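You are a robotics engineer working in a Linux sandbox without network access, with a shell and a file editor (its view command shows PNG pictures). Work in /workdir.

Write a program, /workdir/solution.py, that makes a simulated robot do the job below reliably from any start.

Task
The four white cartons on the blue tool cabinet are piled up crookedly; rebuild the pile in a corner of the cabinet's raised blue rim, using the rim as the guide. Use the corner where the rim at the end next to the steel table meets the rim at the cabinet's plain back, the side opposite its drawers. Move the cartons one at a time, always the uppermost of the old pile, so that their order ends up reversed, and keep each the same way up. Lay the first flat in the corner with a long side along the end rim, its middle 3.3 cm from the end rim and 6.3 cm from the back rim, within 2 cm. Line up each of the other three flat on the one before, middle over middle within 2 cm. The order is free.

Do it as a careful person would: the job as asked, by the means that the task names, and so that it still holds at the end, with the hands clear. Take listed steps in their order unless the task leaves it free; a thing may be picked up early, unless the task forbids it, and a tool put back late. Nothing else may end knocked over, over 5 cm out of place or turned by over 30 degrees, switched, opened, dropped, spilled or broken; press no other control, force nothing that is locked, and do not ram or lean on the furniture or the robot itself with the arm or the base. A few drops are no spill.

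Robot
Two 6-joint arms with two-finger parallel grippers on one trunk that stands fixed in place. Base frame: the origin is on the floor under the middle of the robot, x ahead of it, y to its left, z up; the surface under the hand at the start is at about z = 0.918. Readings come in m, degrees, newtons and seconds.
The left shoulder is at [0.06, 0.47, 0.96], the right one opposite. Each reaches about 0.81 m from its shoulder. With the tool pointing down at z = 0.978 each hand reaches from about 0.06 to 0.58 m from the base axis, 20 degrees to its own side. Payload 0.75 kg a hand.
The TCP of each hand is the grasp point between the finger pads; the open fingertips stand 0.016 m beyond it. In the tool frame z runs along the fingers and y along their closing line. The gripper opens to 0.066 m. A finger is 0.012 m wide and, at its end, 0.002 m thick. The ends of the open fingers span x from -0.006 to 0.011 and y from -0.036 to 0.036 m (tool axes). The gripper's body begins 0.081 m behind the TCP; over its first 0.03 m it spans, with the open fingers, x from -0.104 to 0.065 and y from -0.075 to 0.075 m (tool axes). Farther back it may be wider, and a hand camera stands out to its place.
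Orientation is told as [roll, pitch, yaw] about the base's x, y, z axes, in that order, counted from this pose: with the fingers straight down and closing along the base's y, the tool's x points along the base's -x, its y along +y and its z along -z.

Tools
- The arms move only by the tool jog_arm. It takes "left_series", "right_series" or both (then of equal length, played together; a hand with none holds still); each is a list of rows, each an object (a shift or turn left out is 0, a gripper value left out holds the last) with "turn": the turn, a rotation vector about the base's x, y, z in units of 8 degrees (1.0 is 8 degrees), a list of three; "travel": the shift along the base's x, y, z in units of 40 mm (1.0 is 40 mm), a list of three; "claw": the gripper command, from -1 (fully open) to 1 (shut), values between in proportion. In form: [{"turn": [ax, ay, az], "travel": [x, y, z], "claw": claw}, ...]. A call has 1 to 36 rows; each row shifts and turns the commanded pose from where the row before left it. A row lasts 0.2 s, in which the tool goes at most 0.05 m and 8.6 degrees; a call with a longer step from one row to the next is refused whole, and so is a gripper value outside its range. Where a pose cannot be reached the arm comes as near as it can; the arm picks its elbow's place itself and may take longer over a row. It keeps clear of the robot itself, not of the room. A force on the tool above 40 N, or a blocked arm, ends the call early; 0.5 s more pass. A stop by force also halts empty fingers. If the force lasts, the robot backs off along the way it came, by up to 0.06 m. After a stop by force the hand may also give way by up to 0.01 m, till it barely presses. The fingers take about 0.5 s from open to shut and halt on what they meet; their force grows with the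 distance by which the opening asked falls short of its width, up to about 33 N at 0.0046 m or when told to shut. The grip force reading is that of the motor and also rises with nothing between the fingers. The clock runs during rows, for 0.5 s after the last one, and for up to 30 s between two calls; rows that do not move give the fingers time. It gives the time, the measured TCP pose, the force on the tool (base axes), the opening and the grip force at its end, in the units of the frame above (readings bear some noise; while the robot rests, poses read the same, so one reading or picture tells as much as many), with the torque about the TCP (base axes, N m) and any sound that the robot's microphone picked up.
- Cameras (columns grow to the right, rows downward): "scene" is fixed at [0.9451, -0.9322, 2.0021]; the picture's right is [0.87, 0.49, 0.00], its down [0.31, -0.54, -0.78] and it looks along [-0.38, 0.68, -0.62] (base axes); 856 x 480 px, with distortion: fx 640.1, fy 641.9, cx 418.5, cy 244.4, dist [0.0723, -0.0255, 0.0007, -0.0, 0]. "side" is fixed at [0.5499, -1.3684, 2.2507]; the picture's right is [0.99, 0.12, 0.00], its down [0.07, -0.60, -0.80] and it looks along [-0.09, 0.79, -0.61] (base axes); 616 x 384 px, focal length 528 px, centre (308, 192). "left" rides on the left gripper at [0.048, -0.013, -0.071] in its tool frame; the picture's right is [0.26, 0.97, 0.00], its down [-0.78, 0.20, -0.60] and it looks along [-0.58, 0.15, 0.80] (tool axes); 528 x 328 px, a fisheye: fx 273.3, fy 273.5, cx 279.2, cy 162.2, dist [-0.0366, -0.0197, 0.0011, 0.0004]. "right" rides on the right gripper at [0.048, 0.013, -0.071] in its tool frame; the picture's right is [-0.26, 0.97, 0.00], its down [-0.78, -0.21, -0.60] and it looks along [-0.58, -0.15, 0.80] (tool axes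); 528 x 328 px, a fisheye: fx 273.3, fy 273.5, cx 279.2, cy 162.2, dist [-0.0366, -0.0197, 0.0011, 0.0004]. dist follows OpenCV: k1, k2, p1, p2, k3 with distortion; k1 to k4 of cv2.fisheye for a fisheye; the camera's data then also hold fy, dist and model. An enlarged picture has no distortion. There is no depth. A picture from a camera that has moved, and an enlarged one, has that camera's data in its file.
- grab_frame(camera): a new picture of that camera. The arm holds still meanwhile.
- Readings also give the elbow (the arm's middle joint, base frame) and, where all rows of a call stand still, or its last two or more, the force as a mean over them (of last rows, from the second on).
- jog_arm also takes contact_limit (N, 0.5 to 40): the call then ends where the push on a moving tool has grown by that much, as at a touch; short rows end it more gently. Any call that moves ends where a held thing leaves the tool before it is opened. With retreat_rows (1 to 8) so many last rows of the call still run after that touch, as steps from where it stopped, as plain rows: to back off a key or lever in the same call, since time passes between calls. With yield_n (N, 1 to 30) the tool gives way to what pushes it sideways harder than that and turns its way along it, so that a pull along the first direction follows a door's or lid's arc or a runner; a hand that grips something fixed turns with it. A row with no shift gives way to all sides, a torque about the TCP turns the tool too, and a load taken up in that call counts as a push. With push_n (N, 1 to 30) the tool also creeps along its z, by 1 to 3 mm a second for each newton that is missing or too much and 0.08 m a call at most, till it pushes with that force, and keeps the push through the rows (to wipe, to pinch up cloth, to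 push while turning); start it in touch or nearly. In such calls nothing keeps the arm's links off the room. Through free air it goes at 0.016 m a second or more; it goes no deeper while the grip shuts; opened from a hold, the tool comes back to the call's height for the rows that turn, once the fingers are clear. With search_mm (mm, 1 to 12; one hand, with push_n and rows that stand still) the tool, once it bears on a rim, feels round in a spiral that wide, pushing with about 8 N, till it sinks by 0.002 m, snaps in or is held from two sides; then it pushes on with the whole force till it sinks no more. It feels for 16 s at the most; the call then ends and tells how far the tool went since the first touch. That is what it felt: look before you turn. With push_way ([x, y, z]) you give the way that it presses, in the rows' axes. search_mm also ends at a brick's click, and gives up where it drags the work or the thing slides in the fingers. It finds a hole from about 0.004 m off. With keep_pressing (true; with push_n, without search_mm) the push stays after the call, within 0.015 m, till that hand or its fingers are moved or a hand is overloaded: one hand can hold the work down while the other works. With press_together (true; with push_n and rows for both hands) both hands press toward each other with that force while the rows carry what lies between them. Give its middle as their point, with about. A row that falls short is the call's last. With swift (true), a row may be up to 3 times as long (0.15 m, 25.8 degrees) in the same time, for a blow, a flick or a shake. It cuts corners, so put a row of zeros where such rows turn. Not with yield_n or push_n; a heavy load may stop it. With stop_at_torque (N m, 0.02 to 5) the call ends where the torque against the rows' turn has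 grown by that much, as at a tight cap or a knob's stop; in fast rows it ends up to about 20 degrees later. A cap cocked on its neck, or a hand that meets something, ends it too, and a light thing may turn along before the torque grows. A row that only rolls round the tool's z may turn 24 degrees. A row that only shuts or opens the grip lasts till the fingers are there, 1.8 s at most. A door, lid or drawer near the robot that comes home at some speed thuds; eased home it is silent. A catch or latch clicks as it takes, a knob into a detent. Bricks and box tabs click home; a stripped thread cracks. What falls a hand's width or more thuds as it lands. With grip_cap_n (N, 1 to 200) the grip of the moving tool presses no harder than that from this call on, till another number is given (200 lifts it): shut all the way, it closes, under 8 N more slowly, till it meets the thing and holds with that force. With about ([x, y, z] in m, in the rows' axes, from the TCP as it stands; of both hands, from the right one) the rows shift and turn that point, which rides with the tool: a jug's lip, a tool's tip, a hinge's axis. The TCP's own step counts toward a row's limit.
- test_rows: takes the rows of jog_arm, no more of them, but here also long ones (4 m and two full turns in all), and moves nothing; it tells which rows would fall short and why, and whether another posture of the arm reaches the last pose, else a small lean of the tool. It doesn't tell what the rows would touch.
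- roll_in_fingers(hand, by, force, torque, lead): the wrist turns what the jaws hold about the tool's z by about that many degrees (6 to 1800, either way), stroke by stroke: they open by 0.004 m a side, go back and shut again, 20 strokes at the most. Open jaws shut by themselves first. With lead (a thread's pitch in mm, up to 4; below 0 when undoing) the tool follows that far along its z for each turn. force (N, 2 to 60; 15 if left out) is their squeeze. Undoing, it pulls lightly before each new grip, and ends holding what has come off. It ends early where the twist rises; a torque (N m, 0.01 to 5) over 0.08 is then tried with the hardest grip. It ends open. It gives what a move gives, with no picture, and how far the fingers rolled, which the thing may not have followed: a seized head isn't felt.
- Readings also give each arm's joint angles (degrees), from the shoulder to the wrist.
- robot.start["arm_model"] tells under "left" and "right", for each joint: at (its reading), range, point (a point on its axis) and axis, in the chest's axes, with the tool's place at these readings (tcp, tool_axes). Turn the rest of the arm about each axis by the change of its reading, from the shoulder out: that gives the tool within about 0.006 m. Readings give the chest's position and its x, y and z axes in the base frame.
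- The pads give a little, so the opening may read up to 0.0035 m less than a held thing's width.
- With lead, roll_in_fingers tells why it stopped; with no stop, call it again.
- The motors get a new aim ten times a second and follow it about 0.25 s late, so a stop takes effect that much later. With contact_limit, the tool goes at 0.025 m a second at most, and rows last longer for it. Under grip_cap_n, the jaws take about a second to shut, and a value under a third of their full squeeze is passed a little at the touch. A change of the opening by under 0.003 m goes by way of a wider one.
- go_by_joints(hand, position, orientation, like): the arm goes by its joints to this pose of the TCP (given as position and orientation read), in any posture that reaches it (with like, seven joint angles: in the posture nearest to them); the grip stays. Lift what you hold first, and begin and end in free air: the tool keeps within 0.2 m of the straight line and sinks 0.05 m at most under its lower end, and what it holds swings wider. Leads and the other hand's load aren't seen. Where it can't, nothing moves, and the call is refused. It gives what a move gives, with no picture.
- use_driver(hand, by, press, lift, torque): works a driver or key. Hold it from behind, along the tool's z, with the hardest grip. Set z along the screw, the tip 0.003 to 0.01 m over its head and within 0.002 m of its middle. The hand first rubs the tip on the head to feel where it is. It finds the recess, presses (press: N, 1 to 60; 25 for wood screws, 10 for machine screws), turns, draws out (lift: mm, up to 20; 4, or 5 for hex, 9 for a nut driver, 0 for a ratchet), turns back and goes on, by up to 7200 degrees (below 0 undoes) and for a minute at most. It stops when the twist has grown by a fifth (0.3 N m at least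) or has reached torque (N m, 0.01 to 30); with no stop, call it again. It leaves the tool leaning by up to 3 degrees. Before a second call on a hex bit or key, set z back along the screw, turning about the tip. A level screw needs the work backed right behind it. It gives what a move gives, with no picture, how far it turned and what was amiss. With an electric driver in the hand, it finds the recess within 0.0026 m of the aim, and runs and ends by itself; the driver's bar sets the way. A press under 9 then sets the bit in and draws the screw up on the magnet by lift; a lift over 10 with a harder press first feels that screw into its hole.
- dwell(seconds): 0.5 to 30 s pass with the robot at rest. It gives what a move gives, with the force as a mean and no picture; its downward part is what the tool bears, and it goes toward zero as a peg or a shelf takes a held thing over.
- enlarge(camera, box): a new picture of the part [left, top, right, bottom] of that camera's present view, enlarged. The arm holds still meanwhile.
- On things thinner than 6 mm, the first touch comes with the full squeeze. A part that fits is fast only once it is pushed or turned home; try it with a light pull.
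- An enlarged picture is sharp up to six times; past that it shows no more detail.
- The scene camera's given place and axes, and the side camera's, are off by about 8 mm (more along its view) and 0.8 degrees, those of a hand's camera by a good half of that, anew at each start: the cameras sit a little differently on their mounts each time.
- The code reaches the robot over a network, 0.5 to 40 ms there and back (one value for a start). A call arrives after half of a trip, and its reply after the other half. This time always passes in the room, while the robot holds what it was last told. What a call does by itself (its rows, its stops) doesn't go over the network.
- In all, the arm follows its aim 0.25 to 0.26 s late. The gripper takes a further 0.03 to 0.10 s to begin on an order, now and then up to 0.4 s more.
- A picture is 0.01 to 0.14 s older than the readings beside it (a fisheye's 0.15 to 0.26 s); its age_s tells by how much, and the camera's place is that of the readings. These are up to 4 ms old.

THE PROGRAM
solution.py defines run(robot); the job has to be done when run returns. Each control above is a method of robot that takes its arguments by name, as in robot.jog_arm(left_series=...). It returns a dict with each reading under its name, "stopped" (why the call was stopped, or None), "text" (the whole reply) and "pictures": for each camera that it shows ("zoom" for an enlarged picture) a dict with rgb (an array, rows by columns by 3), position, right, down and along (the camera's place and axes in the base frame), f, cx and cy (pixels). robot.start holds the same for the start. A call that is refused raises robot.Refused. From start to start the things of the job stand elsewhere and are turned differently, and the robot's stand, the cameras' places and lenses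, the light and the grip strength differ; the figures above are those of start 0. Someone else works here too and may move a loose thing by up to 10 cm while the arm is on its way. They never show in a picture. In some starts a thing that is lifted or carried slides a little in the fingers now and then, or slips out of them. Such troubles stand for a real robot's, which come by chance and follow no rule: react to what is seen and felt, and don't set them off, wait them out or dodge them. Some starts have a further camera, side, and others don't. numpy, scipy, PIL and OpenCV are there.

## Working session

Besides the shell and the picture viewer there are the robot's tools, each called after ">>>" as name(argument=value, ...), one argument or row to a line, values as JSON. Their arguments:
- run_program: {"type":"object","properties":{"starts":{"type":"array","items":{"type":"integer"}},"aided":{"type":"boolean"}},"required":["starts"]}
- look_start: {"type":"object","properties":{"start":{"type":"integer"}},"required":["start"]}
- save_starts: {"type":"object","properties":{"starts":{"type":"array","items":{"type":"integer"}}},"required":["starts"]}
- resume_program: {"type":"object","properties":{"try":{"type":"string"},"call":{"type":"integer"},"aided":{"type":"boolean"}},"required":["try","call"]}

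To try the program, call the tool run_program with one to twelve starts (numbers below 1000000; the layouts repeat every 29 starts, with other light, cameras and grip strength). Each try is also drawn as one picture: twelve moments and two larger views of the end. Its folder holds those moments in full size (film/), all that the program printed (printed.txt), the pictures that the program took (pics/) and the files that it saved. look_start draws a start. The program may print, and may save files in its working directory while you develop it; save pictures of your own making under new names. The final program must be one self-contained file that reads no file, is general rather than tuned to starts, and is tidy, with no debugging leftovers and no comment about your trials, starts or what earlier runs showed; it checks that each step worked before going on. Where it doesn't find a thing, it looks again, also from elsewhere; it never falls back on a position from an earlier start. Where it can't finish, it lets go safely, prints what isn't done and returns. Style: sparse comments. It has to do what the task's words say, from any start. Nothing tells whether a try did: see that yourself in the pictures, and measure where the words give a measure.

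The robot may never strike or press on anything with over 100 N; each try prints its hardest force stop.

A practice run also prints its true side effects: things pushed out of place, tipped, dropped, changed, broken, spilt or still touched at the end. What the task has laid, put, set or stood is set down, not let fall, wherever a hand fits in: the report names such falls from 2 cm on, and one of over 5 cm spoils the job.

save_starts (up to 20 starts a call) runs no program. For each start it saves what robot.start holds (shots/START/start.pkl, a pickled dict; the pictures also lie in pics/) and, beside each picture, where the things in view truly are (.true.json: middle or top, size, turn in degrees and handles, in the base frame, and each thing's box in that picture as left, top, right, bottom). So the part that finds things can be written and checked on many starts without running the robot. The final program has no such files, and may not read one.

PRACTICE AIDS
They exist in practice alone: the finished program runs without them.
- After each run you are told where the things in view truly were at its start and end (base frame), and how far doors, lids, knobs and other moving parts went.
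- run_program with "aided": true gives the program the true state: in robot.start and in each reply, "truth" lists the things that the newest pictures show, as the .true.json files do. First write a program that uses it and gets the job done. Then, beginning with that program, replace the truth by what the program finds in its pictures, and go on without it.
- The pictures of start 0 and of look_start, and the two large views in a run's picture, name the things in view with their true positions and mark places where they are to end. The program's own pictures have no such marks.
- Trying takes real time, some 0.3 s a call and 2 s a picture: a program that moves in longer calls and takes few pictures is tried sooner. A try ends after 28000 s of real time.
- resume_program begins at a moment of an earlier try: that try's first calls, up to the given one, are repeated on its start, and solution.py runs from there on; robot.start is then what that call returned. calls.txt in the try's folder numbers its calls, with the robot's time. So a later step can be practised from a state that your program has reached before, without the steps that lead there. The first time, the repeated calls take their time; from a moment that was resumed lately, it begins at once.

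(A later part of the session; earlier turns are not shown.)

```bash
cd /workdir && cat src/p5_job.py
```

```text
RIM_GAP = 0.007
MOST_MOVES = 10
MOST_TROUBLES = 14


def matches(carton, goal, metres, degrees):
    skew = np.arcsin(min(1.0, abs(carton.R[:, 0] @ goal.R[:, 1])))
    return carton.R[2, 2] > np.cos(3 * DEG) and norm(carton.t - goal.t) < metres and skew < degrees * DEG


class Job:
    def __init__(self, robot):
        self.arms = [Arm(robot, hand) for hand in HANDS]
        self.scene = Scene(robot, self.arms)
        self.active = None
        self.laid = set()
        self.moves = Counter()
        self.to_clear = []

    def goal(self, level):
        """Where this carton belongs: on the one before, and of such places the nearest to the corner's."""
        goal = self.scene.corner(level)
        if level:
            over = self.scene.order[level - 1].t + EZ * CARTON[2]
            goal.t = over + limited((goal.t - over) * [1, 1, 0], 0.003)
        return goal

    def finished(self):
        """How many cartons, from the lowest up, are where they belong."""
        done = (carton in self.laid and carton not in self.scene.lost and matches(carton, self.goal(level), 0.014, 8)
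                for level, carton in enumerate(self.scene.order))
        return sum(itertools.takewhile(bool, done))

    def travel(self, arm, pose):
        obstacles = self.scene.obstacles(arm.load) + [box for other in self.arms if other is not arm for box in other.boxes()]
        arm.follow(route(arm, pose, obstacles), 0.04 if arm.load is None else 0.025)

    def use(self, arm):
        """One arm at a time is over the cabinet; the other waits near its shoulder."""
        if self.active not in (None, arm):
            self.travel(self.active, parking(self.active))
        self.active = arm

    def hand_view(self, arm, pose):
        """A view from this pose with camera and tool fixed by the pictures, if that works out."""
        self.use(arm)
        self.travel(arm, pose)
        view = arm.calibrate() if arm.mount is None else arm.look()
        if view is None or (self.scene.order and not self.scene.place_tool(arm, view)):
            return []
        view.camera.attach(None)
        return [view]

    def prepare(self, arm, target):
        """Finds how the hand camera and the tool truly sit."""
        poses = [pose for pitch in (45, 60) for pose in lookouts(arm, target, self.scene.obstacles(), pitch * DEG)[:2]]
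        if not any(self.hand_view(arm, pose) for pose in poses):
            raise Trouble(f"the {arm.hand} hand's camera could not be lined up")

    def look_around(self, find, what):
        """Tries to find things with the fixed cameras, then also with a hand's camera from one place after another."""
        if find([]):
            return
        for choice, arm in itertools.product((0, 2, 5), self.arms):
            target = np.array([0.5, 0.15, MAT_Z])
            if self.scene.order:
                target = self.scene.cabinet.t + [0, 0.5, 0] * (self.scene.lost[0].t - self.scene.cabinet.t)
            for pose in lookouts(arm, target, self.scene.obstacles(), None if arm.mount else 45 * DEG)[choice:choice + 1]:
                if find(self.hand_view(arm, pose)):
                    return
        raise Halt(f"{what} could not be found")

    def pick(self, arm, grip, carton):
        scene = self.scene
        self.travel(arm, raised(arm, grip.on(carton, HOVER), 0))
        scene.watch(arm, carton)
        for _ in range(3):
            arm.settle(grip.on(carton, ENTRY), 0.005)
            scene.watch(arm, carton, rough=False)
            entry = grip.on(carton, ENTRY)
            if norm(entry.t - arm.tool.t) < 0.007 and norm(rotvec(entry.R @ arm.tool.R.T)) < 2.5 * DEG:
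                break
        else:
            raise Trouble("the fingers do not line up with the carton")
        (depth,), (away,) = grip.approach(carton.R)
        away, up = carton.R @ away, carton.R @ up_axis(carton.R)
        for above in (0.006, -0.006, *np.arange(-0.022, 0.006 - depth, -0.016), None, None):
            if (arm.tool.t - grip.on(carton, above).t) @ up > 0.003:
                arm.centre_on(carton, grip.across[0], 0.001 if above and above > -0.01 else 0.002)
                arm.shift(away * ((grip.on(carton, above).t - arm.tool.t) @ up), 0.006)
        scene.watch(arm, carton, rough=False)
        if (arm.tool.t - grip.on(carton).t) @ up > 0.007:
            raise Trouble("the fingers did not get round the carton")
        arm.centre_on(carton, grip.across[0], 0.002)
        self.laid.discard(carton)
        arm.set_claw(1.0)
        if not -0.008 < arm.gap - CARTON @ np.abs(grip.across[0]) < 0.003:
            raise Trouble("the fingers missed the carton")
        across = carton.R @ grip.across[0]
        carton.t = carton.t + across * ((arm.tool.to_room(PAD) - carton.t) @ across)
        carton.attach(arm.tool)
        arm.load = carton
        arm.follow([raised(arm, arm.tool, LIFT)], 0.012)
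        scene.watch_load(arm)

    def holding(self, arm, target, shift):
        """The tool pose that puts the held carton at the target's pose, shifted."""
        pose = Grips.present(arm).on(target)
        if (joint_room(arm.joints_for(pose.R, pose.t)) < -9 * DEG
                or not Grips.present(arm).fit(arm, target, self.scene.obstacles(arm.load), -0.003)[0]):
            raise Trouble("the carton has slid too far in the fingers")
        return Frame(pose.R, pose.t + shift)

    def place(self, arm, target, in_corner=False):
        scene, carton = self.scene, arm.load
        aside = scene.cabinet.R @ np.array([RIM_GAP, RIM_GAP, 0]) * in_corner
        self.travel(arm, raised(arm, self.holding(arm, target, aside), LIFT))
        scene.watch_load(arm, close_ups=True, bases=[other for other in scene.others(carton) if rests_on(target, other)])
        for _ in range(3):
            arm.settle(self.holding(arm, target, aside + EZ * 0.014), 0.004)
            scene.watch_load(arm, close_ups=in_corner)
            R, t = carton.pose()
            if norm((target.t + aside - t)[:2]) < 0.004 and norm(rotvec(target.R @ R.T)) < 2.5 * DEG:
                break
        if in_corner:
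            arm.follow([self.holding(arm, target, aside + EZ * 0.003)], 0.006)
            arm.follow([self.holding(arm, target, -0.2 * aside + EZ * 0.002)], 0.004)
        grip = Grips.present(arm)
        self.set_down(arm, carton.pose()[1][2] - target.t[2])
        carton.R, carton.t[2] = levelled(carton.R), target.t[2]
        (depth,), (away,) = grip.approach(carton.R)
        out = [Frame(arm.tool.R, arm.tool.t + carton.R @ away * (depth + above)) for above in (-0.005, ENTRY, HOVER)]
        arm.follow([*out[:2], raised(arm, out[2], 0)], 0.012)
        scene.watch(arm, carton, close_ups=True)

    def set_down(self, arm, drop):
        """Lowers the held carton by drop and on till the arm stops following, then opens the fingers."""
        arm.shift(-EZ * (max(drop, 0) + 0.002), 0.005)
        for _ in range(6):
            before = arm.tool.t[2]
            arm.shift(-EZ * 0.004, 0.005)
            if before - arm.tool.t[2] < 0.002:
                break
        arm.let_go()
        arm.set_claw(-1.0)

    def push(self, arm, carton, poses, way):
        self.travel(arm, poses[0])
        before = carton.t.copy()
        with contextlib.suppress(Trouble):
            self.scene.watch(arm, carton)
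        poses = [Frame(pose.R, pose.t + carton.t - before) for pose in poses]
        arm.set_claw(1 - 2 * PUSH_GAP / OPEN_GAP)
        arm.settle(poses[0], 0.004)
        arm.follow(poses[1:2], 0.012)
        arm.settle(poses[1], 0.004)
        arm.follow(poses[2:4], 0.008)
        carton.t = carton.t + way
        self.scene.lost.append(carton)
        arm.follow(poses[4:], 0.015)

    def put_aside(self, arm):
        """Sets the held carton on a free spot of the mat, lying as it does now."""
        scene, grip = self.scene, Grips.present(arm)
        spots = free_spots(scene, arm.load, levelled(arm.load.pose()[0]))
        move = best_spot(spots, [(arm, grip, grip.strain(arm, *spots[:2]))], scene.obstacles(arm.load))
        if move is None:
            raise Halt("there is no room to set a carton down")
        self.place(arm, move[-1])

    def withdraw(self):
        """Empties the working hand and takes it out of the way."""
        arm = self.active
        if arm is None:
            return
        if arm.load is not None and arm.holds():
            self.put_aside(arm)
        elif arm.load is not None:
            self.scene.lost.append(arm.let_go())
        if arm.holds() and arm.gap < OPEN_GAP - 0.002:
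            arm.set_claw(-1.0)
        if arm.tool.t[2] < MAT_Z + 0.25:
            arm.follow([raised(arm, arm.tool, 0.05)], 0.015)
        if arm.gap < OPEN_GAP - 0.002:
            arm.set_claw(-1.0)
        self.use(None)

    def next_move(self):
        """The carton to move next and its goal; one that is only in the way has none."""
        scene, level = self.scene, self.finished()
        carton, goal = scene.order[level], self.goal(level)
        in_way = self.to_clear or scene.cover(carton) or [other for other in scene.order[level + 1:]
                                                          if goal.distance(other.to_room(CARTON_POINTS)).min() < 0.008]
        while in_way:
            carton, goal = in_way[0], None
            in_way = scene.cover(carton)
        return carton, goal

    def make_room(self, carton):
        """Has the nearest neighbour of a carton that no hand can get at set aside, and then that carton."""
        gaps = {other: other.distance(carton.to_room(CARTON_POINTS)).min() for other in self.scene.others(carton)
                if other not in self.to_clear and not self.scene.cover(other)}
        if min(gaps.values(), default=np.inf) > 0.15:
            raise Halt("a carton is out of reach")
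        self.to_clear = [min(gaps, key=gaps.get)] + (self.to_clear or [carton])

    def step(self):
        """Takes the next carton a step on; tells whether the one to move after that shows where it should."""
        scene = self.scene
        carton, goal = self.next_move()
        if self.moves[carton] == MOST_MOVES:
            raise Halt("a carton will not stay where it is put")
        move = plan_move(scene, carton, goal, 4.0 * 3 ** self.moves[carton])
        arm, *plan = move or plan_push(scene, carton) or [None]
        if arm is None:
            self.make_room(carton)
            return True
        if not arm.sightings:
            self.prepare(arm, carton.t)
            return True
        self.use(arm)
        if move is None:
            self.moves[carton] += 1
            self.push(arm, carton, *plan)
            return False
        grip, target = plan
        self.pick(arm, grip, carton)
        self.moves[carton] += 1
        final = goal is not None and norm(target.t - goal.t) < 1e-6
        self.place(arm, target, final and carton is scene.order[0])
        self.to_clear = [other for other in self.to_clear if other is not carton]
        if final and (matches(carton, goal, 0.009, 5) or self.moves[carton] > 4):
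            self.laid.add(carton)
        if self.finished() == 4:
            return False
        following = self.next_move()[0]
        return following is carton or scene.confirm(following, scene.close_ups(following.t))

    def work(self):
        for arm in self.arms:
            arm.follow([parking(arm)])
        self.look_around(self.scene.survey, "the pile")
        sure = True
        for _ in range(MOST_TROUBLES):
            try:
                while not sure or self.finished() < 4:
                    if sure:
                        sure = self.step()
                    else:
                        self.withdraw()
                        self.look_around(self.scene.search, "a carton")
                        sure = True
                self.use(None)
                return
            except Trouble as trouble:
                print(f"Looking again, since {trouble}.")
                sure = False
        raise Halt("too much went wrong")

    def give_up(self):
        """Sets down what is held and draws the hand back, as far as that can be done."""
        arm = self.active
        for _ in range(3):
            try:
                return self.withdraw()
            except (Trouble, Halt):
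                if arm.load is not None and arm.holds():
                    with contextlib.suppress(Trouble):
                        R, t = arm.load.pose()
                        self.set_down(arm, t[2] - half_height(R) - self.scene.floor_under(arm.load))


def run(robot):
    job = Job(robot)
    try:
        job.work()
        print("Done: the four cartons are piled in the corner.")
    except (Trouble, Halt, robot.Refused) as reason:
        print(f"Not done: {reason}. Only {job.finished()} of the four cartons are piled in the corner.")
        with contextlib.suppress(robot.Refused):
            job.give_up()
```

```bash
cd /workdir && cat src/p3_scene.py && cat dev/debug_tail.py && cat dev/ed.py dev/ev.sh
```

```text
def rests_on(upper, lower):
    return upper.t[2] > lower.t[2] + 0.015 and lower.distance(np.r_[upper.t[:2], lower.t[2]]) < 0.01


class Scene:
    """Where the cabinet and the cartons are, kept up from the pictures."""

    def __init__(self, robot, arms):
        self.robot, self.arms = robot, arms
        self.names = [name for name in ("scene", "side") if name in robot.start["pictures"]]
        self.wide = {}
        self.cabinet = None
        self.order = []
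        self.lost = []
        self.label = None

    @property
    def cartons(self):
        return [carton for carton in self.order if carton not in self.lost]

    def others(self, carton):
        return [other for other in self.cartons if other is not carton]

    def cover(self, carton):
        return [other for other in self.others(carton) if other.parent is None and rests_on(other, carton)]

    def floor_under(self, carton):
        t = carton.pose()[1]
        return max([MAT_Z] + [other.t[2] + half_height(other.R) for other in self.others(carton)
                              if other.t[2] < t[2] and other.distance(np.r_[t[:2], other.t[2]]) < 0.01])

    def corner(self, level=0):
        place = (FROM_BACK_RIM - MAT[0] / 2, FROM_END_RIM - MAT[1] / 2, (level + 0.5) * CARTON[2])
        return Box(CARTON, self.cabinet.R, self.cabinet.to_room(place))

    def obstacles(self, but=None):
        """What the hands have to keep clear of; the space over the steel table counts as taken."""
        if not self.order:
            return [Box((1.0, 3.0, 2.14), t=(0.77, 0, 0))]
        body = Box((*(MAT + 2 * RIM_WIDTH), 1.0), t=(0, 0, -0.5), parent=self.cabinet)
        table = [Box((1.0, 1.0, 1.0), t=(0.5 - MAT[0] / 2, -0.5 - beyond - MAT[1] / 2, height - 0.5), parent=self.cabinet)
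                 for beyond, height in ((0.08, 0.06), (0.22, 0.32))]
        return [body, *table, *self.cabinet.rims, *self.others(but)]

    def fixed_view(self, picture, camera):
        view = View(picture, camera)
        view.screens = [box for arm in self.arms for box in arm.boxes()]
        return view

    def close_ups(self, centre, radius=0.13):
        views = []
        for name, wide in self.wide.items():
            uv, valid = wide.project(centre)
            if valid and wide.in_picture(uv):
                zoom = np.clip(wide.size[1] / 2 * norm(centre - wide.camera.t) / (radius * wide.focal[1]), 1, 6)
                size = np.ceil(wide.size / zoom)
                corner = np.clip(np.rint(uv - size / 2), 0, wide.size - size)
                box = [int(v) for v in (*corner, *(corner + size))]
                picture = self.robot.enlarge(camera=name, box=box)["pictures"]["zoom"]
                views.append(self.fixed_view(picture, Frame(parent=wide.camera)))
        return views

    def fit(self, views, spreads, more=()):
        shaky = {view.camera: spread(0.0015, 0.05) for view in views
                 if any(view.camera.parent is wide.camera for wide in self.wide.values())}
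        return Fit(lambda: scene_samples(views, self.cabinet, [*self.cartons, *more]), {**shaky, **spreads})

    def survey(self, extra):
        """Finds the cabinet and the old pile, and ties the cameras to them."""
        self.order = []
        for name in self.names:
            picture = self.robot.grab_frame(camera=name)["pictures"][name]
            self.wide[name] = self.fixed_view(picture, camera_frame(picture))
        wide = list(self.wide.values())
        self.cabinet = guess_cabinet(wide + extra)
        cameras = {**{view.camera: spread(0.008, 0.6) for view in wide}, **{view.camera: spread(0.01, 3.5) for view in extra}}
        fit = self.fit(wide + extra, {self.cabinet: spread((0.02, 0.02, 0), (0, 0, 2)), **cameras}).solve()
        if fit.support(self.cabinet)[0] < 0.5:
            return False
        place = (UPRIGHT, MAT_Z + 3 * CARTON[2], around(self.cabinet.t, 0.4, 0.01))
        pile, close = self.find_more(wide + extra, extra, [place], 4, {camera: spread(0.004, 0.3) for camera in cameras})
        self.order = pile if len(pile) == 4 else []
        prints = [label for carton in self.order for label in labels(close, carton, self.others(carton))]
        if prints:
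            self.label = unit(sum(prints) - sum(prints)[::-1])
        return bool(self.order)

    def find_more(self, views, extra, places, most, cameras):
        """The unknown carton that shows best at these places (lie, floor, spots), those under it, and close views."""
        known = self.cartons
        found = sorted((outcome for place in places for outcome in find_cartons(views, self.cabinet, known, *place, 0.01, 3)),
                       key=lambda outcome: -outcome[0])
        for _ in range(2):
            if not found or found[0][1] < 0.3:
                break
            centre = found[0][2].t
            guesses = [carton for _, _, carton in found if norm(carton.t - centre) < 0.07][:8]
            found = [outcome for outcome in found if norm(outcome[2].t - centre) >= 0.07]
            close = self.close_ups(centre - EZ * (centre[2] - self.floor_under(guesses[0])) / 2) + extra
            fits = fit_carton(close, self.cabinet, known, [guess for guess in guesses if tilt_of(guess.R) < DEG])
            if known:
                fits += [(merit - 2 - 0.1 * abs(merit), share, carton)
                         for merit, share, carton in fit_carton(close, self.cabinet, known, guesses, free=True)]
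            top = max(fits, key=lambda outcome: outcome[0])[2]
            self.fit(views + close, {top: freedom(top, 0.004, 3), **cameras}, [top]).solve(12, 2, 12.0)
            count = 1 + round((top.t[2] - half_height(top.R) - self.floor_under(top)) / CARTON[2])
            pile = find_under(close, self.cabinet, known, top, min(count, most) if tilt_of(top.R) < DEG else 1)
            final = self.fit(views + close, {**{carton: freedom(carton, 0.003, 2) for carton in pile}, **cameras}, pile).refine()
            if final.shows(top, close, 20, 0) > 0.65 and np.mean([final.support(carton)[0] for carton in pile]) > 0.5:
                return pile, close
        return [], []

    def likely_places(self):
        """Where lost cartons may lie: any way on the mat, flat on another, or piled on each other."""
        floors = [(MAT_Z, around(self.cabinet.t, 0.4, 0.01))]
        leaning = [(lie, *floors[0]) for lie in LEANING_LIES]
        floors += [(top.t[2] + half_height(top.R), around(top.t, 0.06, 0.01)) for top in self.cartons if not self.cover(top)]
        return (leaning + [(lie, *floor) for floor in floors for lie in FLAT_LIES]
                + [(UPRIGHT, z + i * CARTON[2], spots) for z, spots in floors for i in range(1, len(self.lost))])

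    def read_label(self, carton, views):
        """Turns the carton's frame over if its print shows that it lies the other way up."""
        if self.label is not None:
            scores = [label @ self.label for label in labels(views, carton, self.others(carton))]
            if max(scores, key=abs, default=0) < -0.25:
                carton.R = carton.R @ turn(EX * np.pi)

    def confirm(self, carton, views):
        """Whether a carton at rest shows at or near its place, as far as it is in sight; brings the place up to date."""
        before = Frame(carton.R, carton.t)
        if tilt_of(carton.R) < DEG and not self.cover(carton):
            others = self.others(carton)
            guesses = guess_carton(views, self.cabinet, others, carton.R, carton.t[2] - half_height(carton.R),
                                   around(carton.t, 0.035, 0.005), 0.005, 3)
            fits = fit_carton(views, self.cabinet, others, [carton, *guesses])
            take_pose(carton, max(fits, key=lambda f: f[0] - norm(f[2].t - before.t) / 0.005)[2])
        fit = self.fit(views, {carton: freedom(carton, 0.004, 3)}).solve(12, 2, 12.0)
        if fit.shows(carton, views, 15, 0) < 0.65:
            carton.R, carton.t = before.R, before.t
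        return fit.shows(carton, views, 15, 1) >= 0.65

    def search(self, extra):
        """Finds the lost cartons and checks the others from the top down; those that have gone are lost in turn."""
        views = self.close_ups(self.cabinet.t, 0.3) + extra
        last, close = {}, []
        for checking in (True, False):
            while self.lost:
                found, near = self.find_more(views, extra, self.likely_places(), len(self.lost), {})
                if not found:
                    break
                close += near
                for seen in found:
                    carton = self.lost.pop()
                    last.setdefault(carton, Frame(carton.R, carton.t))
                    carton.R, carton.t = seen.R, seen.t
            known = sorted(self.cartons, key=lambda c: -c.t[2]) if checking else []
            for carton in known:
                if not self.confirm(carton, views + close) and not self.cover(carton):
                    self.lost.append(carton)
        found = [Frame(carton.R, carton.t) for carton in last if carton not in self.lost]
        last.update({carton: Frame(carton.R, carton.t) for carton in self.lost if carton not in last})
        owners = min(itertools.permutations(last, len(found)),
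                     key=lambda owners: sum(norm(last[a].t - b.t) ** 2 for a, b in zip(owners, found)))
        self.lost = [carton for carton in last if carton not in owners]
        for carton, pose in last.items():
            carton.R, carton.t = pose.R, pose.t
        for carton, seen in zip(owners, found):
            take_pose(carton, seen)
        for carton in owners:
            self.read_label(carton, close)
        return not self.lost

    def place_tool(self, arm, view):
        """Fixes a tool from afar, by the rim."""
        fit = self.fit([view], {arm.tool: spread((0.018, 0.018, 0.008), 3.5)}).solve(120, 4, 40.0)
        share, count = fit.support(self.cabinet)
        if share < 0.5 or count < 20:
            fit.apply(0 * fit.x)
            return False
        arm.accept_tool()
        return True

    def watch(self, arm, carton, rough=True, close_ups=False):
        """Fixes the tool and a carton at rest against each other with the hand camera."""
        views = [arm.look()] + (self.close_ups(carton.t) if close_ups else [])
        beside = {other: freedom(other, 0.001, 0.7) for other in self.others(carton) if close_ups}
        fits = ((self.fit(views, {arm.tool: spread(*tool), carton: freedom(carton, *own), **beside}), tries, width)
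                for tool, own, tries, width in (((0.003, 1), (0.0015, 1), 12, 12.0), ((0.006, 2), (0.003, 2), 40, 24.0),
                                                ((0.009, 3), (0.012, 8), 100, 36.0))[rough:])
        if not widening(fits, lambda fit: min(fit.shows(carton, views[:1], 12, 0), 0.1 + fit.shows(carton, views[1:], 25, 1),
                                              0.15 + fit.shows(self.cabinet, views[:1], 25, 1))):
            raise Trouble("a carton is not where it was")
        arm.accept_tool()
        if close_ups:
            self.read_label(carton, views)

    def watch_load(self, arm, close_ups=False, bases=()):
        """Fixes the held carton in the tool, however it has slid, and the tool in the room; the bases must still show."""
        carton = arm.load
        views = [arm.look()] + (self.close_ups(carton.pose()[1] - EZ * 0.03) if close_ups else [])
        fits = ((Fit(lambda: [carton_samples(views[0], carton, self.cabinet, self.others(carton))],
                     {carton: spread((metres, 0.001, metres), (2, degrees, 2))}), tries, 24.0)
                for metres, degrees, tries in ((0.005, 5, 40), (0.012, 15, 120)))
        if not widening(fits, lambda fit: fit.shows(carton, views[:1], 10, 0)):
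            raise Trouble("the carton is not seen between the fingers")
        fits = ((self.fit(views, {arm.tool: spread(metres, degrees), carton: spread(0.001, 0.5)}), tries, width)
                for metres, degrees, tries, width in ((0.005, 1.5, 20, 20.0), (0.012, 3, 80, 36.0)))
        if widening(fits, lambda fit: 0.1 + min(fit.shows(carton, views[1:], 25, 1), fit.shows(self.cabinet, views[:1], 25, 1))):
            arm.accept_tool()
        if bases:
            fit = self.fit(views, {arm.tool: spread(0, 0)}).refine((3, 2.5))
            if min(fit.shows(base, views, 30, 1) for base in bases) < 0.4:
                raise Trouble("the new pile is not where it was")


# ---- debug wrapper (development only) ----
import pickle as _pk, time as _tm, traceback as _tb
def _f(v,s='%.1f'): return ' '.join(s%x for x in np.ravel(v))
class _Rec:
    def __init__(s,robot):
        s._r=robot; s.start=robot.start; s.Refused=robot.Refused; s.log=[('start',{},s._strip(robot.start))]; s.t=0; s.truth=None
    def _strip(s,r):
        r=dict(r); r['pictures']={k:{a:b for a,b in v.items() if a!='rgb'} for k,v in (r.get('pictures') or {}).items()}; return r
    def __getattr__(s,n):
        def call(**k):
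            r=getattr(s._r,n)(**k); s.log.append((n,k,s._strip(r))); s.t=r.get('time_s',s.t)
            if r.get('truth'): s.truth=r['truth']
            if r.get('stopped') or 'sound' in r.get('text','').lower() or 'thud' in r.get('text','').lower(): _p('!!',n,r.get('stopped'),'|',r['text'][:400].replace('\n',' / '))
            return r
        return call
_R=[None]; _MOV=[]; _ERR=[]; _FITS=[]; _V=[1]
_OUT=[None]
def _p(*a): print('[%3d %5.1f]'%(len(_R[0].log)-1,_R[0].t),*a,file=_OUT[0],flush=True)
def _yaw(R): return np.degrees(np.arctan2(R[1,0],R[0,0]))
def _wrap(cls,name,after=None,before=None):
    old=getattr(cls,name) if not isinstance(cls,dict) else cls[name]
    def new(*a,**k):
        t0=_tm.process_time(); b=before(*a,**k) if before else None
        try: r=old(*a,**k)
        except Exception as e:
            if after: after(e,b,_tm.process_time()-t0,*a,**k)
            raise
        if after: after(r,b,_tm.process_time()-t0,*a,**k)
        return r
    if isinstance(cls,dict): cls[name]=new
    else: setattr(cls,name,new)
_wrap(Fit,'refine',lambda r,b,dt,s,*a,**k:_FITS.append(s) if (not _FITS or _FITS[-1] is not s) else None)
def _mv(r,b,dt,s,poses,pace=0):
    _MOV.append((s.hand,b[0],s.q.copy(),s.joints_for(poses[-1].R,poses[-1].t),s.aim.R,s.aim.t,poses[-1].t-b[1],s.tool.t-poses[-1].t,s.load is not None,b[2]))
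    if _V[0]>1: _p('   follow',s.hand,'by',_f((poses[-1].t-b[1])*1000,'%.0f'),'miss',_f((s.tool.t-poses[-1].t)*1000),'rot',_f(rotvec(s.tool.R@poses[-1].R.T)/DEG),'bend %.0f'%(s.q[2]/DEG),'n',len(poses))
_wrap(Arm,'follow',_mv,lambda s,*a,**k:(s.q.copy(),s.tool.t.copy(),__import__('sys')._getframe(2).f_code.co_name))
def _lie(R):
    u=up_axis(R); return ('E' if u[0] else 'S' if u[1] else 'U' if u[2]>0 else 'D')+('' if tilt_of(R)<0.01 else '~%.0f'%(tilt_of(R)/DEG))
def _tru(sc,c):
    T=_R[0].truth
    if not T: return ''
    T=T['things'] if isinstance(T,dict) else T
    cab=[x['top'] for x in T if x['name']=='tool cabinet top']
    if cab: _R[0].cab=np.array(cab[0])
    cs=[x for x in T if 'carton' in x['name']]
    if not cs or 'cab' not in _R[0].__dict__: return ''
    R,t=c.pose(); l=sc.cabinet.to_local(t)
    x=min(cs,key=lambda x:norm(np.array(x['centre'])-_R[0].cab-l))
    return 'vs truth '+_f((l-(np.array(x['centre'])-_R[0].cab))*1000)+' yaw %.1f tilt %.1f/%s'%((_yaw(sc.cabinet.R.T@R)-x['yaw']-90+90)%180-90,tilt_of(R)/DEG,x['tilt'])
def _sup(sc,f):
    vs=[]
    for s,_ in f.matches:
        if s.view not in vs: vs.append(s.view)
    return ' | '.join(' '.join('%d/%d'%(100*f.support(o,v)[0],f.support(o,v)[1]) for o in [sc.cabinet]+sc.cartons) for v in vs)
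def _seen(name):
    def after(r,b,dt,sc,*a,**k):
        arm=[x for x in a if isinstance(x,Arm)]; c=[x for x in a if isinstance(x,Box)] or ([arm[0].load] if arm and arm[0].load is not None else sc.cartons[-1:])
        m=name+(' FAIL' if isinstance(r,Exception) or r is False else '')+' %.1fs '%dt
        if _FITS and sc.cabinet is not None: m+=_sup(sc,_FITS[-1])
        if arm:
            e=Frame(arm[0].tool.R@arm[0].reading.R.T,arm[0].tool.t-arm[0].reading.t); m+='  err '+_f(e.t*1000)+' r '+_f(rotvec(e.R)/DEG)
            _ERR.append((name,arm[0].hand,arm[0].q.copy(),arm[0].reading.R,e.R,e.t,arm[0].load is not None))
        if c: m+='  '+_tru(sc,c[0])
        _p(m)
        if name in('survey','search') and sc.cabinet is not None:
            _p('  cab',_f(sc.cabinet.t,'%.3f'),'%.1f'%_yaw(sc.cabinet.R))
            for c in sc.order: _p('  ',_f(c.t,'%.3f'),'%.1f'%_yaw(c.R),_lie(c.R),'LOST' if c in sc.lost else '',_tru(sc,c))
        if _HOOK[0]: _HOOK[0](name,sc,_FITS[:])
        del _FITS[:]
    return after
_HOOK=[None]
for _n in ('survey','place_tool','confirm','watch','watch_load','search'):
    if hasattr(Scene,_n): _wrap(Scene,_n,_seen(_n))
def _cal(r,b,dt,s):
    f=_FITS[-1]; _p('calibrate',s.hand,'%.2f/%d'%f.support(s.tool),_f(f.x*f.sigma*([1000]*3+[57.3]*3)))
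_wrap(Arm,'calibrate',_cal)
def _gi(g,R):
    up=up_axis(R); return '%.0f/%.0f/%.0f/%.0f'%(np.degrees(np.arctan2(-g.R[0,:,0]@up,-g.R[0,:,2]@up)),1000*g.pad[0,0]*np.sign(g.R[0,0,0]),np.degrees(np.arcsin(g.R[0,:,2]@g.across[0])),1000*g.approach(R)[0][0])
def _pl(r,b,dt,sc,c,g,*a):
    if r is None or isinstance(r,Exception): return _p('PLAN FAIL %.1fs'%dt,r)
    _p('PLAN %.1fs'%dt,'#%d'%sc.order.index(c),r[0].hand,'grip',_gi(r[1],c.R),'from',_f(c.t,'%.3f'),'%.0f'%_yaw(c.R),_lie(c.R),'to',_f(r[2].t,'%.3f'),'%.0f'%_yaw(r[2].R),_lie(r[2].R),'direct' if g is not None and norm(r[2].t-g.t)<1e-6 else 'RELAY')
_wrap(globals(),'plan_move',_pl)
_wrap(Arm,'set_claw',lambda r,b,dt,s,c:_p('claw',c,'gap %.4f'%s.gap))
_wrap(Arm,'centre_on',lambda r,b,dt,s,c,ax,tol:_p('   centred %.1f mm in %d'%(1000*(s.tool.to_room(PAD)-c.t)@(c.R@ax),len(_R[0].log)-b)) if _V[0]>1 and not isinstance(r,Exception) else None,lambda *a:len(_R[0].log))
def _rl(r,b,dt,sc,c,views):
    if sc.label is not None: _p('   label',_f([l@sc.label for l in labels(views,c,sc.others(c))],'%.2f'),_lie(c.R),'FLIPPED' if c.R[:,2]@b<0 else '')
_wrap(Scene,'read_label',_rl,lambda sc,c,v:c.R[:,2].copy())
_wrap(globals(),'plan_push',lambda r,b,dt,sc,c:r is None or isinstance(r,Exception) or _p('PUSH %.1fs'%dt,r[0].hand,_f(r[2]*1000)))
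_wrap(Trouble,'__init__',lambda r,b,dt,s,*a:_p('TROUBLE',*a))
_wrap(Halt,'__init__',lambda r,b,dt,s,*a:_p('HALT',*a))
_DROPPED=set(); _RNG=[None]
if VERBOSE>=3:
    _jog=Arm.jog
    def _dropjog(s,rows):
        import sys
        names=[]; f=sys._getframe()
        while f: names.append(f.f_code.co_name); f=f.f_back
        if _RNG[0] is None: _RNG[0]=np.random.default_rng(int(abs(_R[0].start['pictures']['scene']['position'][0])*1e6)+VERBOSE)
        if s.load is not None and 'travel' in names and s.load not in _DROPPED and len(rows)>6:
            _DROPPED.add(s.load)
            if _RNG[0].uniform()<0.75:
                i=int(_RNG[0].integers(1,len(rows)-4)); rows=rows[:i]+[dict(r,claw=-1.0) for r in rows[i:i+2]]+[{'claw':-1.0}]*2+[{'claw':1.0}]*4
                _p('FORCED DROP at row',i)
                try: _jog(s,rows)
                finally: s.aim=s.reading
                raise Trouble('forced')
        _jog(s,rows)
    Arm.jog=_dropjog
_run=run
def run(robot):
    _R[0]=_Rec(robot); _V[0]=VERBOSE; _w=_tm.time()
    if getattr(robot,'replay',False) is not True: _OUT[0]=open('dbg.txt','w')
    try: _run(_R[0])
    except Exception as e: _p(_tb.format_exc()[-1500:]); print('CRASH',repr(e))
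    _p('END cpu %.0f wall %.0f'%(_tm.process_time(),_tm.time()-_w),_tm.ctime())
    if getattr(robot,'replay',False) is not True:
        _pk.dump({'log':_R[0].log,'mov':_MOV,'err':_ERR},open('rec.pkl','wb'))
def sub(f,old,new,cnt=1):
    f='/workdir/'+f; s=open(f).read(); assert s.count(old)>=1,(f,old); open(f,'w').write(s.replace(old,new) if cnt==0 else s.replace(old,new,cnt))
def between(f,a,b,new):
    f='/workdir/'+f; s=open(f).read(); i=s.index(a); j=s.index(b,i) if b else len(s); open(f,'w').write(s[:i]+new+s[j:])
V,A,C,P,J=['src/p%s.py'%x for x in ('1_vision','2_arm','3_scene','4_plan','5_job')]
#!/bin/bash
# events of a run
grep "PLAN\|PUSH\|TROUBLE\|HALT\|FORCED\|search\|FLIPPED\|Traceback\|Error" /workdir/runs/$1*/dbg.txt | sed 's/ 0\/0//g; s/ err .* vs/ vs/; s/; the commanded.*//' | cut -c1-${2:-150}
```

```bash
cd /workdir && sed -n 1,330p src/p1_vision.py
```

```text
"""Restack four cartons in the rim corner of the tool cabinet.

A wire model of rim, cartons and fingers is fitted to the edges in the pictures. The fit steers the
fingers round each carton and the carton onto its place. What one arm cannot carry all the way is set
down where the other arm can take it.
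"""
import contextlib
import itertools
from collections import Counter

import cv2
import numpy as np
from scipy.ndimage import gaussian_filter, grey_closing, map_coordinates
from scipy.spatial.transform import Rotation

CARTON = np.array([0.122, 0.060, 0.040])
MAT = np.array([0.442, 0.662])
MAT_Z = 0.89
RIM_WIDTH = 0.009
RIM_HEIGHT = 0.009
FROM_BACK_RIM = 0.063
FROM_END_RIM = 0.033

DEG = np.pi / 180
EX, EY, EZ = np.eye(3)
TOOL_DOWN = np.diag([-1.0, 1.0, -1.0])
HANDS = ("left", "right")

# Finger outline in the tool frame, y counted outward from the finger's inner face.
FINGER_TIP = np.array([0.0086, 0.0003, 0.016])
FINGER_TIP_FAR = np.array([-0.0015, 0.0, 0.016])
FINGER_BACK = np.array([0.0178, 0.0229, -0.032])
FINGER_ROOT_FAR = np.array([-0.0214, 0.0055, -0.040])
FINGER_HULL = np.array([[0.0095, 0.001, 0.017], [-0.0025, -0.0005, 0.017], [-0.035, 0.008, -0.075],
                        [0.0190, 0.024, -0.032], [0.026, 0.032, -0.046], [0.026, 0.008, -0.046],
                        [0.020, 0.036, -0.075], [0.020, 0.008, -0.075]])

LIGHT_ON_DARK, ANY_EDGE, BLUE_EDGE = range(3)
BINS = 16


def turn(rotvec):
    return Rotation.from_rotvec(rotvec).as_matrix()


def rotvec(matrix):
    return Rotation.from_matrix(matrix).as_rotvec()


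def norm(v):
    return np.sqrt(np.einsum("...i,...i", v, v))


def largest(v):
    return np.maximum(np.maximum(v[..., 0], v[..., 1]), v[..., 2])


def unit(v):
    return v / np.maximum(norm(v), 1e-12)[..., None]


def spread(metres, degrees):
    return np.r_[np.broadcast_to(metres, 3), np.broadcast_to(degrees, 3) * DEG]


class Frame:
    """A pose, given in its parent's frame or else in the room's."""

    def __init__(self, R=None, t=(0, 0, 0), parent=None):
        self.R = np.eye(3) if R is None else np.array(R, float)
        self.t = np.array(t, float)
        self.parent = parent

    def pose(self):
        if self.parent is None:
            return self.R, self.t
        R, t = self.parent.pose()
        return R @ self.R, R @ self.t + t

    def to_room(self, points):
        R, t = self.pose()
        return np.asarray(points) @ R.T + t

    def to_local(self, points):
        R, t = self.pose()
        return (np.asarray(points) - t) @ R

    def attach(self, parent):
        R, t = self.pose()
        self.parent = parent
        if parent is not None:
            R, t = parent.pose()[0].T @ R, parent.to_local(t)
        self.R, self.t = R, t

    def rides_on(self, other):
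        return self is other or (self.parent is not None and self.parent.rides_on(other))


class Box(Frame):
    def __init__(self, size, R=None, t=(0, 0, 0), parent=None):
        super().__init__(R, t, parent)
        self.half = np.array(size, float) / 2

    def blocks(self, eye, points, reach=1.0, grow=0.0):
        """Which of the sight lines from eye to points pass through the box."""
        start = self.to_local(eye)
        per_metre = 1 / (self.to_local(points) - start + 1e-12)
        middle, half = -start * per_metre, (self.half + grow) * np.abs(per_metre)
        enter, leave = largest(middle - half), -largest(-middle - half)
        return (enter < leave) & (leave > 0) & (enter < reach)

    def distance(self, points):
        out = np.abs(self.to_local(points)) - self.half
        return norm(np.maximum(out, 0)) + np.minimum(largest(out), 0)

    def corners(self):
        return self.to_room(np.array(list(itertools.product((-1, 1), repeat=3))) * self.half)


def box_edges(half, step):
    """Points along a box's edges with their direction, the normals of the two faces there and an edge number."""
    parts = []
    for axis, sa, sb in itertools.product(range(3), (-1, 1), (-1, 1)):
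        along, na, nb = np.eye(3)[axis], sa * np.eye(3)[(axis + 1) % 3], sb * np.eye(3)[(axis + 2) % 3]
        count = max(2, int(2 * half[axis] / step))
        s = (np.arange(count) + 0.5) / count * 2 - 1
        points = (na + nb) * half + np.outer(s * (half[axis] - 0.001), along)
        parts.append([points] + [np.tile(v, (count, 1)) for v in (along, na, nb)] + [np.full(count, len(parts))])
    return [np.concatenate(column) for column in zip(*parts)]


CARTON_EDGES = box_edges(CARTON / 2, 0.002)
SPARSE_EDGES = box_edges(CARTON / 2, 0.019)


class Cabinet(Frame):
    """Origin in the middle of the mat; x runs from the plain back to the drawers, y away from the steel table."""

    def __init__(self, x, y, yaw):
        super().__init__(turn(EZ * yaw), (x, y, MAT_Z))
        self.rims = []
        for axis, sign in itertools.product((0, 1), (-1, 1)):
            size = np.r_[MAT + 2 * RIM_WIDTH, 2 * RIM_HEIGHT]
            size[axis] = RIM_WIDTH
            self.rims.append(Box(size, t=np.eye(3)[axis] * sign * (MAT[axis] + RIM_WIDTH) / 2, parent=self))

    def over_mat(self, points, margin=0.0):
        return (np.abs(self.to_local(points)[..., :2]) < MAT / 2 + margin).all(-1)

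    def rim_lines(self, eye, step=0.004):
        """The rim's outline from eye: near sides show against the mat, far sides against the room."""
        eye = self.to_local(eye)
        parts = []
        for axis, sign in itertools.product((0, 1), (-1, 1)):
            out, along = sign * np.eye(3)[axis], np.eye(3)[1 - axis]
            s = np.arange(-MAT[1 - axis] / 2 + step, MAT[1 - axis] / 2, step)
            beyond = eye @ out - MAT[axis] / 2
            lines = [(0.0, out)] if beyond > -0.3 * eye[2] else []
            lines += [(RIM_WIDTH, -out)] if beyond < 0 else []
            for offset, blue_side in lines:
                points = out * (MAT[axis] / 2 + offset) + EZ * RIM_HEIGHT + np.outer(s, along)
                parts.append([self.to_room(points), np.tile(self.R @ along, (len(s), 1)),
                              np.tile(self.R @ blue_side, (len(s), 1)), np.full(len(s), len(parts))])
        return [np.concatenate(column) for column in zip(*parts)]


class View:
    """A picture together with the frame of the camera that took it."""

    def __init__(self, picture, camera):
        self.camera = camera
        self.focal = np.array([picture["f"], picture.get("fy", picture["f"])])
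        self.centre = np.array([picture["cx"], picture["cy"]])
        self.model = picture.get("model")
        self.dist = np.array(picture.get("dist", np.zeros(5)))
        self.rgb = picture["rgb"]
        self.size = np.array(self.rgb.shape[1::-1])
        rgb = cv2.GaussianBlur(self.rgb.astype(np.float32), (0, 0), 0.8)
        self.grey = rgb.mean(2)
        balance = np.median((rgb[..., 2] + 2) / (rgb[..., 0] + 2))
        self.blue = rgb[..., 2] / np.clip(balance, 0.9, 1.4) - rgb[..., 0]
        self.hidden = np.zeros(self.grey.shape, np.uint8)
        self.screens = []
        self._maps = None

    def project(self, points):
        p = self.camera.to_local(points)
        k = self.dist
        if self.model == "fisheye":
            side = np.maximum(norm(p[..., :2]), 1e-9)
            angle = np.arctan2(side, p[..., 2])
            valid = angle < 1.1
            a2 = np.minimum(angle, 1.5) ** 2
            xy = p[..., :2] * (angle * (1 + a2 * (k[0] + a2 * (k[1] + a2 * (k[2] + a2 * k[3])))) / side)[..., None]
        else:
            xy = p[..., :2] / np.maximum(p[..., 2:], 1e-3)
            r2 = (xy ** 2).sum(-1)
            valid = (p[..., 2] > 0.01) & (r2 < 2.5)
            r2 = np.minimum(r2, 2.5)
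            x, y = xy[..., 0], xy[..., 1]
            skew = np.stack([2 * k[2] * x * y + k[3] * (r2 + 2 * x * x), k[2] * (r2 + 2 * y * y) + 2 * k[3] * x * y], -1)
            xy = xy * (1 + r2 * (k[0] + r2 * (k[1] + r2 * k[4])))[..., None] + skew
        return xy * self.focal + self.centre - 0.5, valid

    def pixel(self, uv):
        return tuple(np.clip(np.rint(uv[..., i]), 0, self.size[i] - 1).astype(int) for i in (1, 0))

    def in_picture(self, uv, margin=3):
        return ((uv > margin) & (uv < self.size - 1 - margin)).all(-1)

    def sees(self, points, boxes=()):
        uv, valid = self.project(points)
        valid &= self.in_picture(uv) & (self.hidden[self.pixel(uv)] == 0)
        eye = self.camera.pose()[1]
        for box in (*boxes, *self.screens):
            valid &= ~box.blocks(eye, points, 0.999)
        return uv, valid

    def hide_fingers(self, tool, gap):
        for side in (-1, 1):
            hull = (FINGER_HULL + EY * gap / 2) * [1, side, 1]
            s = np.linspace(0, 1, 12)[:, None]
            for a, b, c in itertools.combinations(hull, 3):
                outline = np.concatenate([a + s * (b - a), b + s * (c - b), c + s * (a - c)])
                uv = self.project(tool.to_room(outline))[0]
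                cv2.fillPoly(self.hidden, [np.rint(uv).astype(np.int32)], 1)
        self.hidden = cv2.dilate(self.hidden, np.ones((3, 3), np.uint8))
        self._maps = None

    def edge_maps(self):
        """Distance to the nearest edge pixel, for each kind of edge and each direction."""
        if self._maps is None:
            level = cv2.GaussianBlur(self.grey, (0, 0), 2.0) + 25
            self._maps = np.empty((3, BINS) + self.grey.shape, np.uint8)
            for kind, image, least in ((LIGHT_ON_DARK, self.grey, 0.05), (ANY_EDGE, self.grey, 0.014),
                                       (BLUE_EDGE, self.blue, 0.02)):
                gx, gy = (cv2.Sobel(image, cv2.CV_32F, i, 1 - i) / 8 for i in (1, 0))
                ridge = cv2.Canny((gx * 64).astype(np.int16), (gy * 64).astype(np.int16), 32, 32, L2gradient=True)
                rows, cols = np.nonzero((ridge > 0) & (np.hypot(gx, gy) > least * level) & (self.hidden == 0))
                angle = np.arctan2(gy[rows, cols], gx[rows, cols]) * BINS / (2 * np.pi)
                period = BINS // 2 if kind == ANY_EDGE else BINS
                for b in range(period):
                    near = np.abs((angle - b + period / 2) % period - period / 2) < 0.9
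                    mask = np.ones(image.shape, np.uint8)
                    mask[rows[near], cols[near]] = 0
                    self._maps[kind, b::period] = 3 * np.minimum(cv2.distanceTransform(mask, cv2.DIST_L2, 5), 85)
        return self._maps

    def edge_distance(self, uv, normal, kind):
        direction = np.rint(np.arctan2(normal[..., 1], normal[..., 0]) * BINS / (2 * np.pi)).astype(int) % BINS
        return self.edge_maps()[(kind, direction) + self.pixel(uv)] / np.float32(3)

    def edge_offsets(self, uv, normal, kind, reach):
        """Offset along each normal to the best edge within reach pixels, and that edge's strength from 0 to 1."""
        steps = np.arange(-np.ceil(reach.max()) - 2, np.ceil(reach.max()) + 2.1, 0.5)
        along = normal[:, ::-1] * [1, -1]
        at = (uv[:, None, None] + steps[None, :, None, None] * normal[:, None, None]
              + np.array([-1.5, 0, 1.5])[None, None, :, None] * along[:, None, None])
        grey, blue = (map_coordinates(image, [at[..., 1], at[..., 0]], order=1, mode="nearest").mean(2)
                      for image in (self.grey, self.blue))
        profile = np.where((kind == BLUE_EDGE)[:, None], blue, grey)
        slope = (profile[:, 4:] - profile[:, :-4]) / 2
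        slope = np.where((kind == ANY_EDGE)[:, None], np.abs(slope), slope)
        contrast = slope / (grey[:, 2:-2] + 25) / np.array([0.05, 0.014, 0.02])[kind][:, None]
        steps = steps[3:-3]
        before, here, after = slope[:, :-2], slope[:, 1:-1], slope[:, 2:]
        contrast = np.where((here >= before) & (here > after) & (contrast[:, 1:-1] > 0.6), contrast[:, 1:-1], 0)
        merit = np.sqrt(contrast) * np.exp(-(steps / reach[:, None]) ** 2) * (np.abs(steps) <= reach[:, None])
        best = (np.arange(len(uv)), merit.argmax(1))
        bend = np.maximum(2 * here[best] - before[best] - after[best], 1e-6)
        offset = steps[best[1]] + np.clip(0.25 * (after[best] - before[best]) / bend, -0.25, 0.25)
        return offset, np.where(merit[best] > 0, np.minimum(contrast[best] / 1.5, 1), 0)


class Samples:
    """Points on the model's edges that one view should show, thinned to a few pixels apart."""

    def __init__(self, view, owner, points, along, inward, kind, line, error, boxes=()):
        uv, keep = view.sees(points, boxes)
        slope = np.stack([view.project(points + 1e-5 * e)[0] - uv for e in np.eye(3)], -1) / 1e-5
        normal = unit(np.einsum("nij,nj->ni", slope, along))[:, ::-1] * [1, -1]
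        normal *= np.where(np.einsum("ni,nij,nj->n", normal, slope, inward) < 0, -1, 1)[:, None]
        gap = np.minimum(np.r_[0, norm(np.diff(uv, axis=0))], 50)
        keep &= np.diff(np.cumsum(gap) // 5, prepend=-1) > 0
        self.view, self.owner = view, owner
        self.points, self.uv, self.slope, self.normal = points[keep], uv[keep], slope[keep], normal[keep]
        self.kind, self.line = np.broadcast_to(kind, len(points))[keep], line[keep]
        self.scale = view.focal[0] / norm(self.points - view.camera.pose()[1])
        self.sigma = np.hypot(0.6, error * self.scale)
        # Errors along one edge go together, so a long edge counts for less than its samples.
        self.weight = 1 / np.sqrt(1 + np.bincount(self.line, minlength=1)[self.line] / 6)

    def jacobian(self, frames):
        J = np.zeros((len(self.uv), 2, 6 * len(frames)))
        for i, frame in enumerate(frames):
            sign = int(self.owner.rides_on(frame)) - int(self.view.camera.rides_on(frame))
            if sign:
                axes = np.eye(3) if frame.parent is None else frame.parent.pose()[0]
                lever = (self.points - frame.pose()[1])[:, None]
                J[..., 6 * i:6 * i + 6] = sign * np.concatenate(
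                    [self.slope @ axes, np.cross(lever, self.slope) @ axes], -1)
        return J


def carton_edges(view, R, centres, edges, cabinet, others):
    """For a carton at each centre: its edge points, their inward direction and kind, and which of them face the camera."""
    eye = view.camera.pose()[1]
    local, _, na, nb = (column @ R.T for column in edges[:4])
    points = centres[..., None, :] + local
    way = points - eye
    fa, fb = (-(unit(way) * n).sum(-1) for n in (na, nb))
    outline = np.minimum(fa, fb) < 0
    shown = np.where(outline, np.maximum(fa, fb) > 0, np.minimum(fa, fb) > 0.05)
    behind = eye + way * ((cabinet.t[2] - eye[2]) / np.minimum(way[..., 2:], -1e-6))
    on_dark = outline & cabinet.over_mat(behind, -0.005)
    for other in others:
        on_dark &= ~other.blocks(eye, points, np.inf, 0.002)
    return points, -np.where((fa > fb)[..., None], nb, na), np.where(on_dark, LIGHT_ON_DARK, ANY_EDGE), shown


def shrunk(boxes):
    return [Box(2 * box.half - 0.002, *box.pose()) for box in boxes]


def carton_samples(view, carton, cabinet, others):
    R, centre = carton.pose()
    points, inward, kind, shown = carton_edges(view, R, centre, CARTON_EDGES, cabinet, others)
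    return Samples(view, carton, points[shown], CARTON_EDGES[1][shown] @ R.T, inward[shown], kind[shown],
                   CARTON_EDGES[4][shown], 0.0004, shrunk(others) + cabinet.rims)
```

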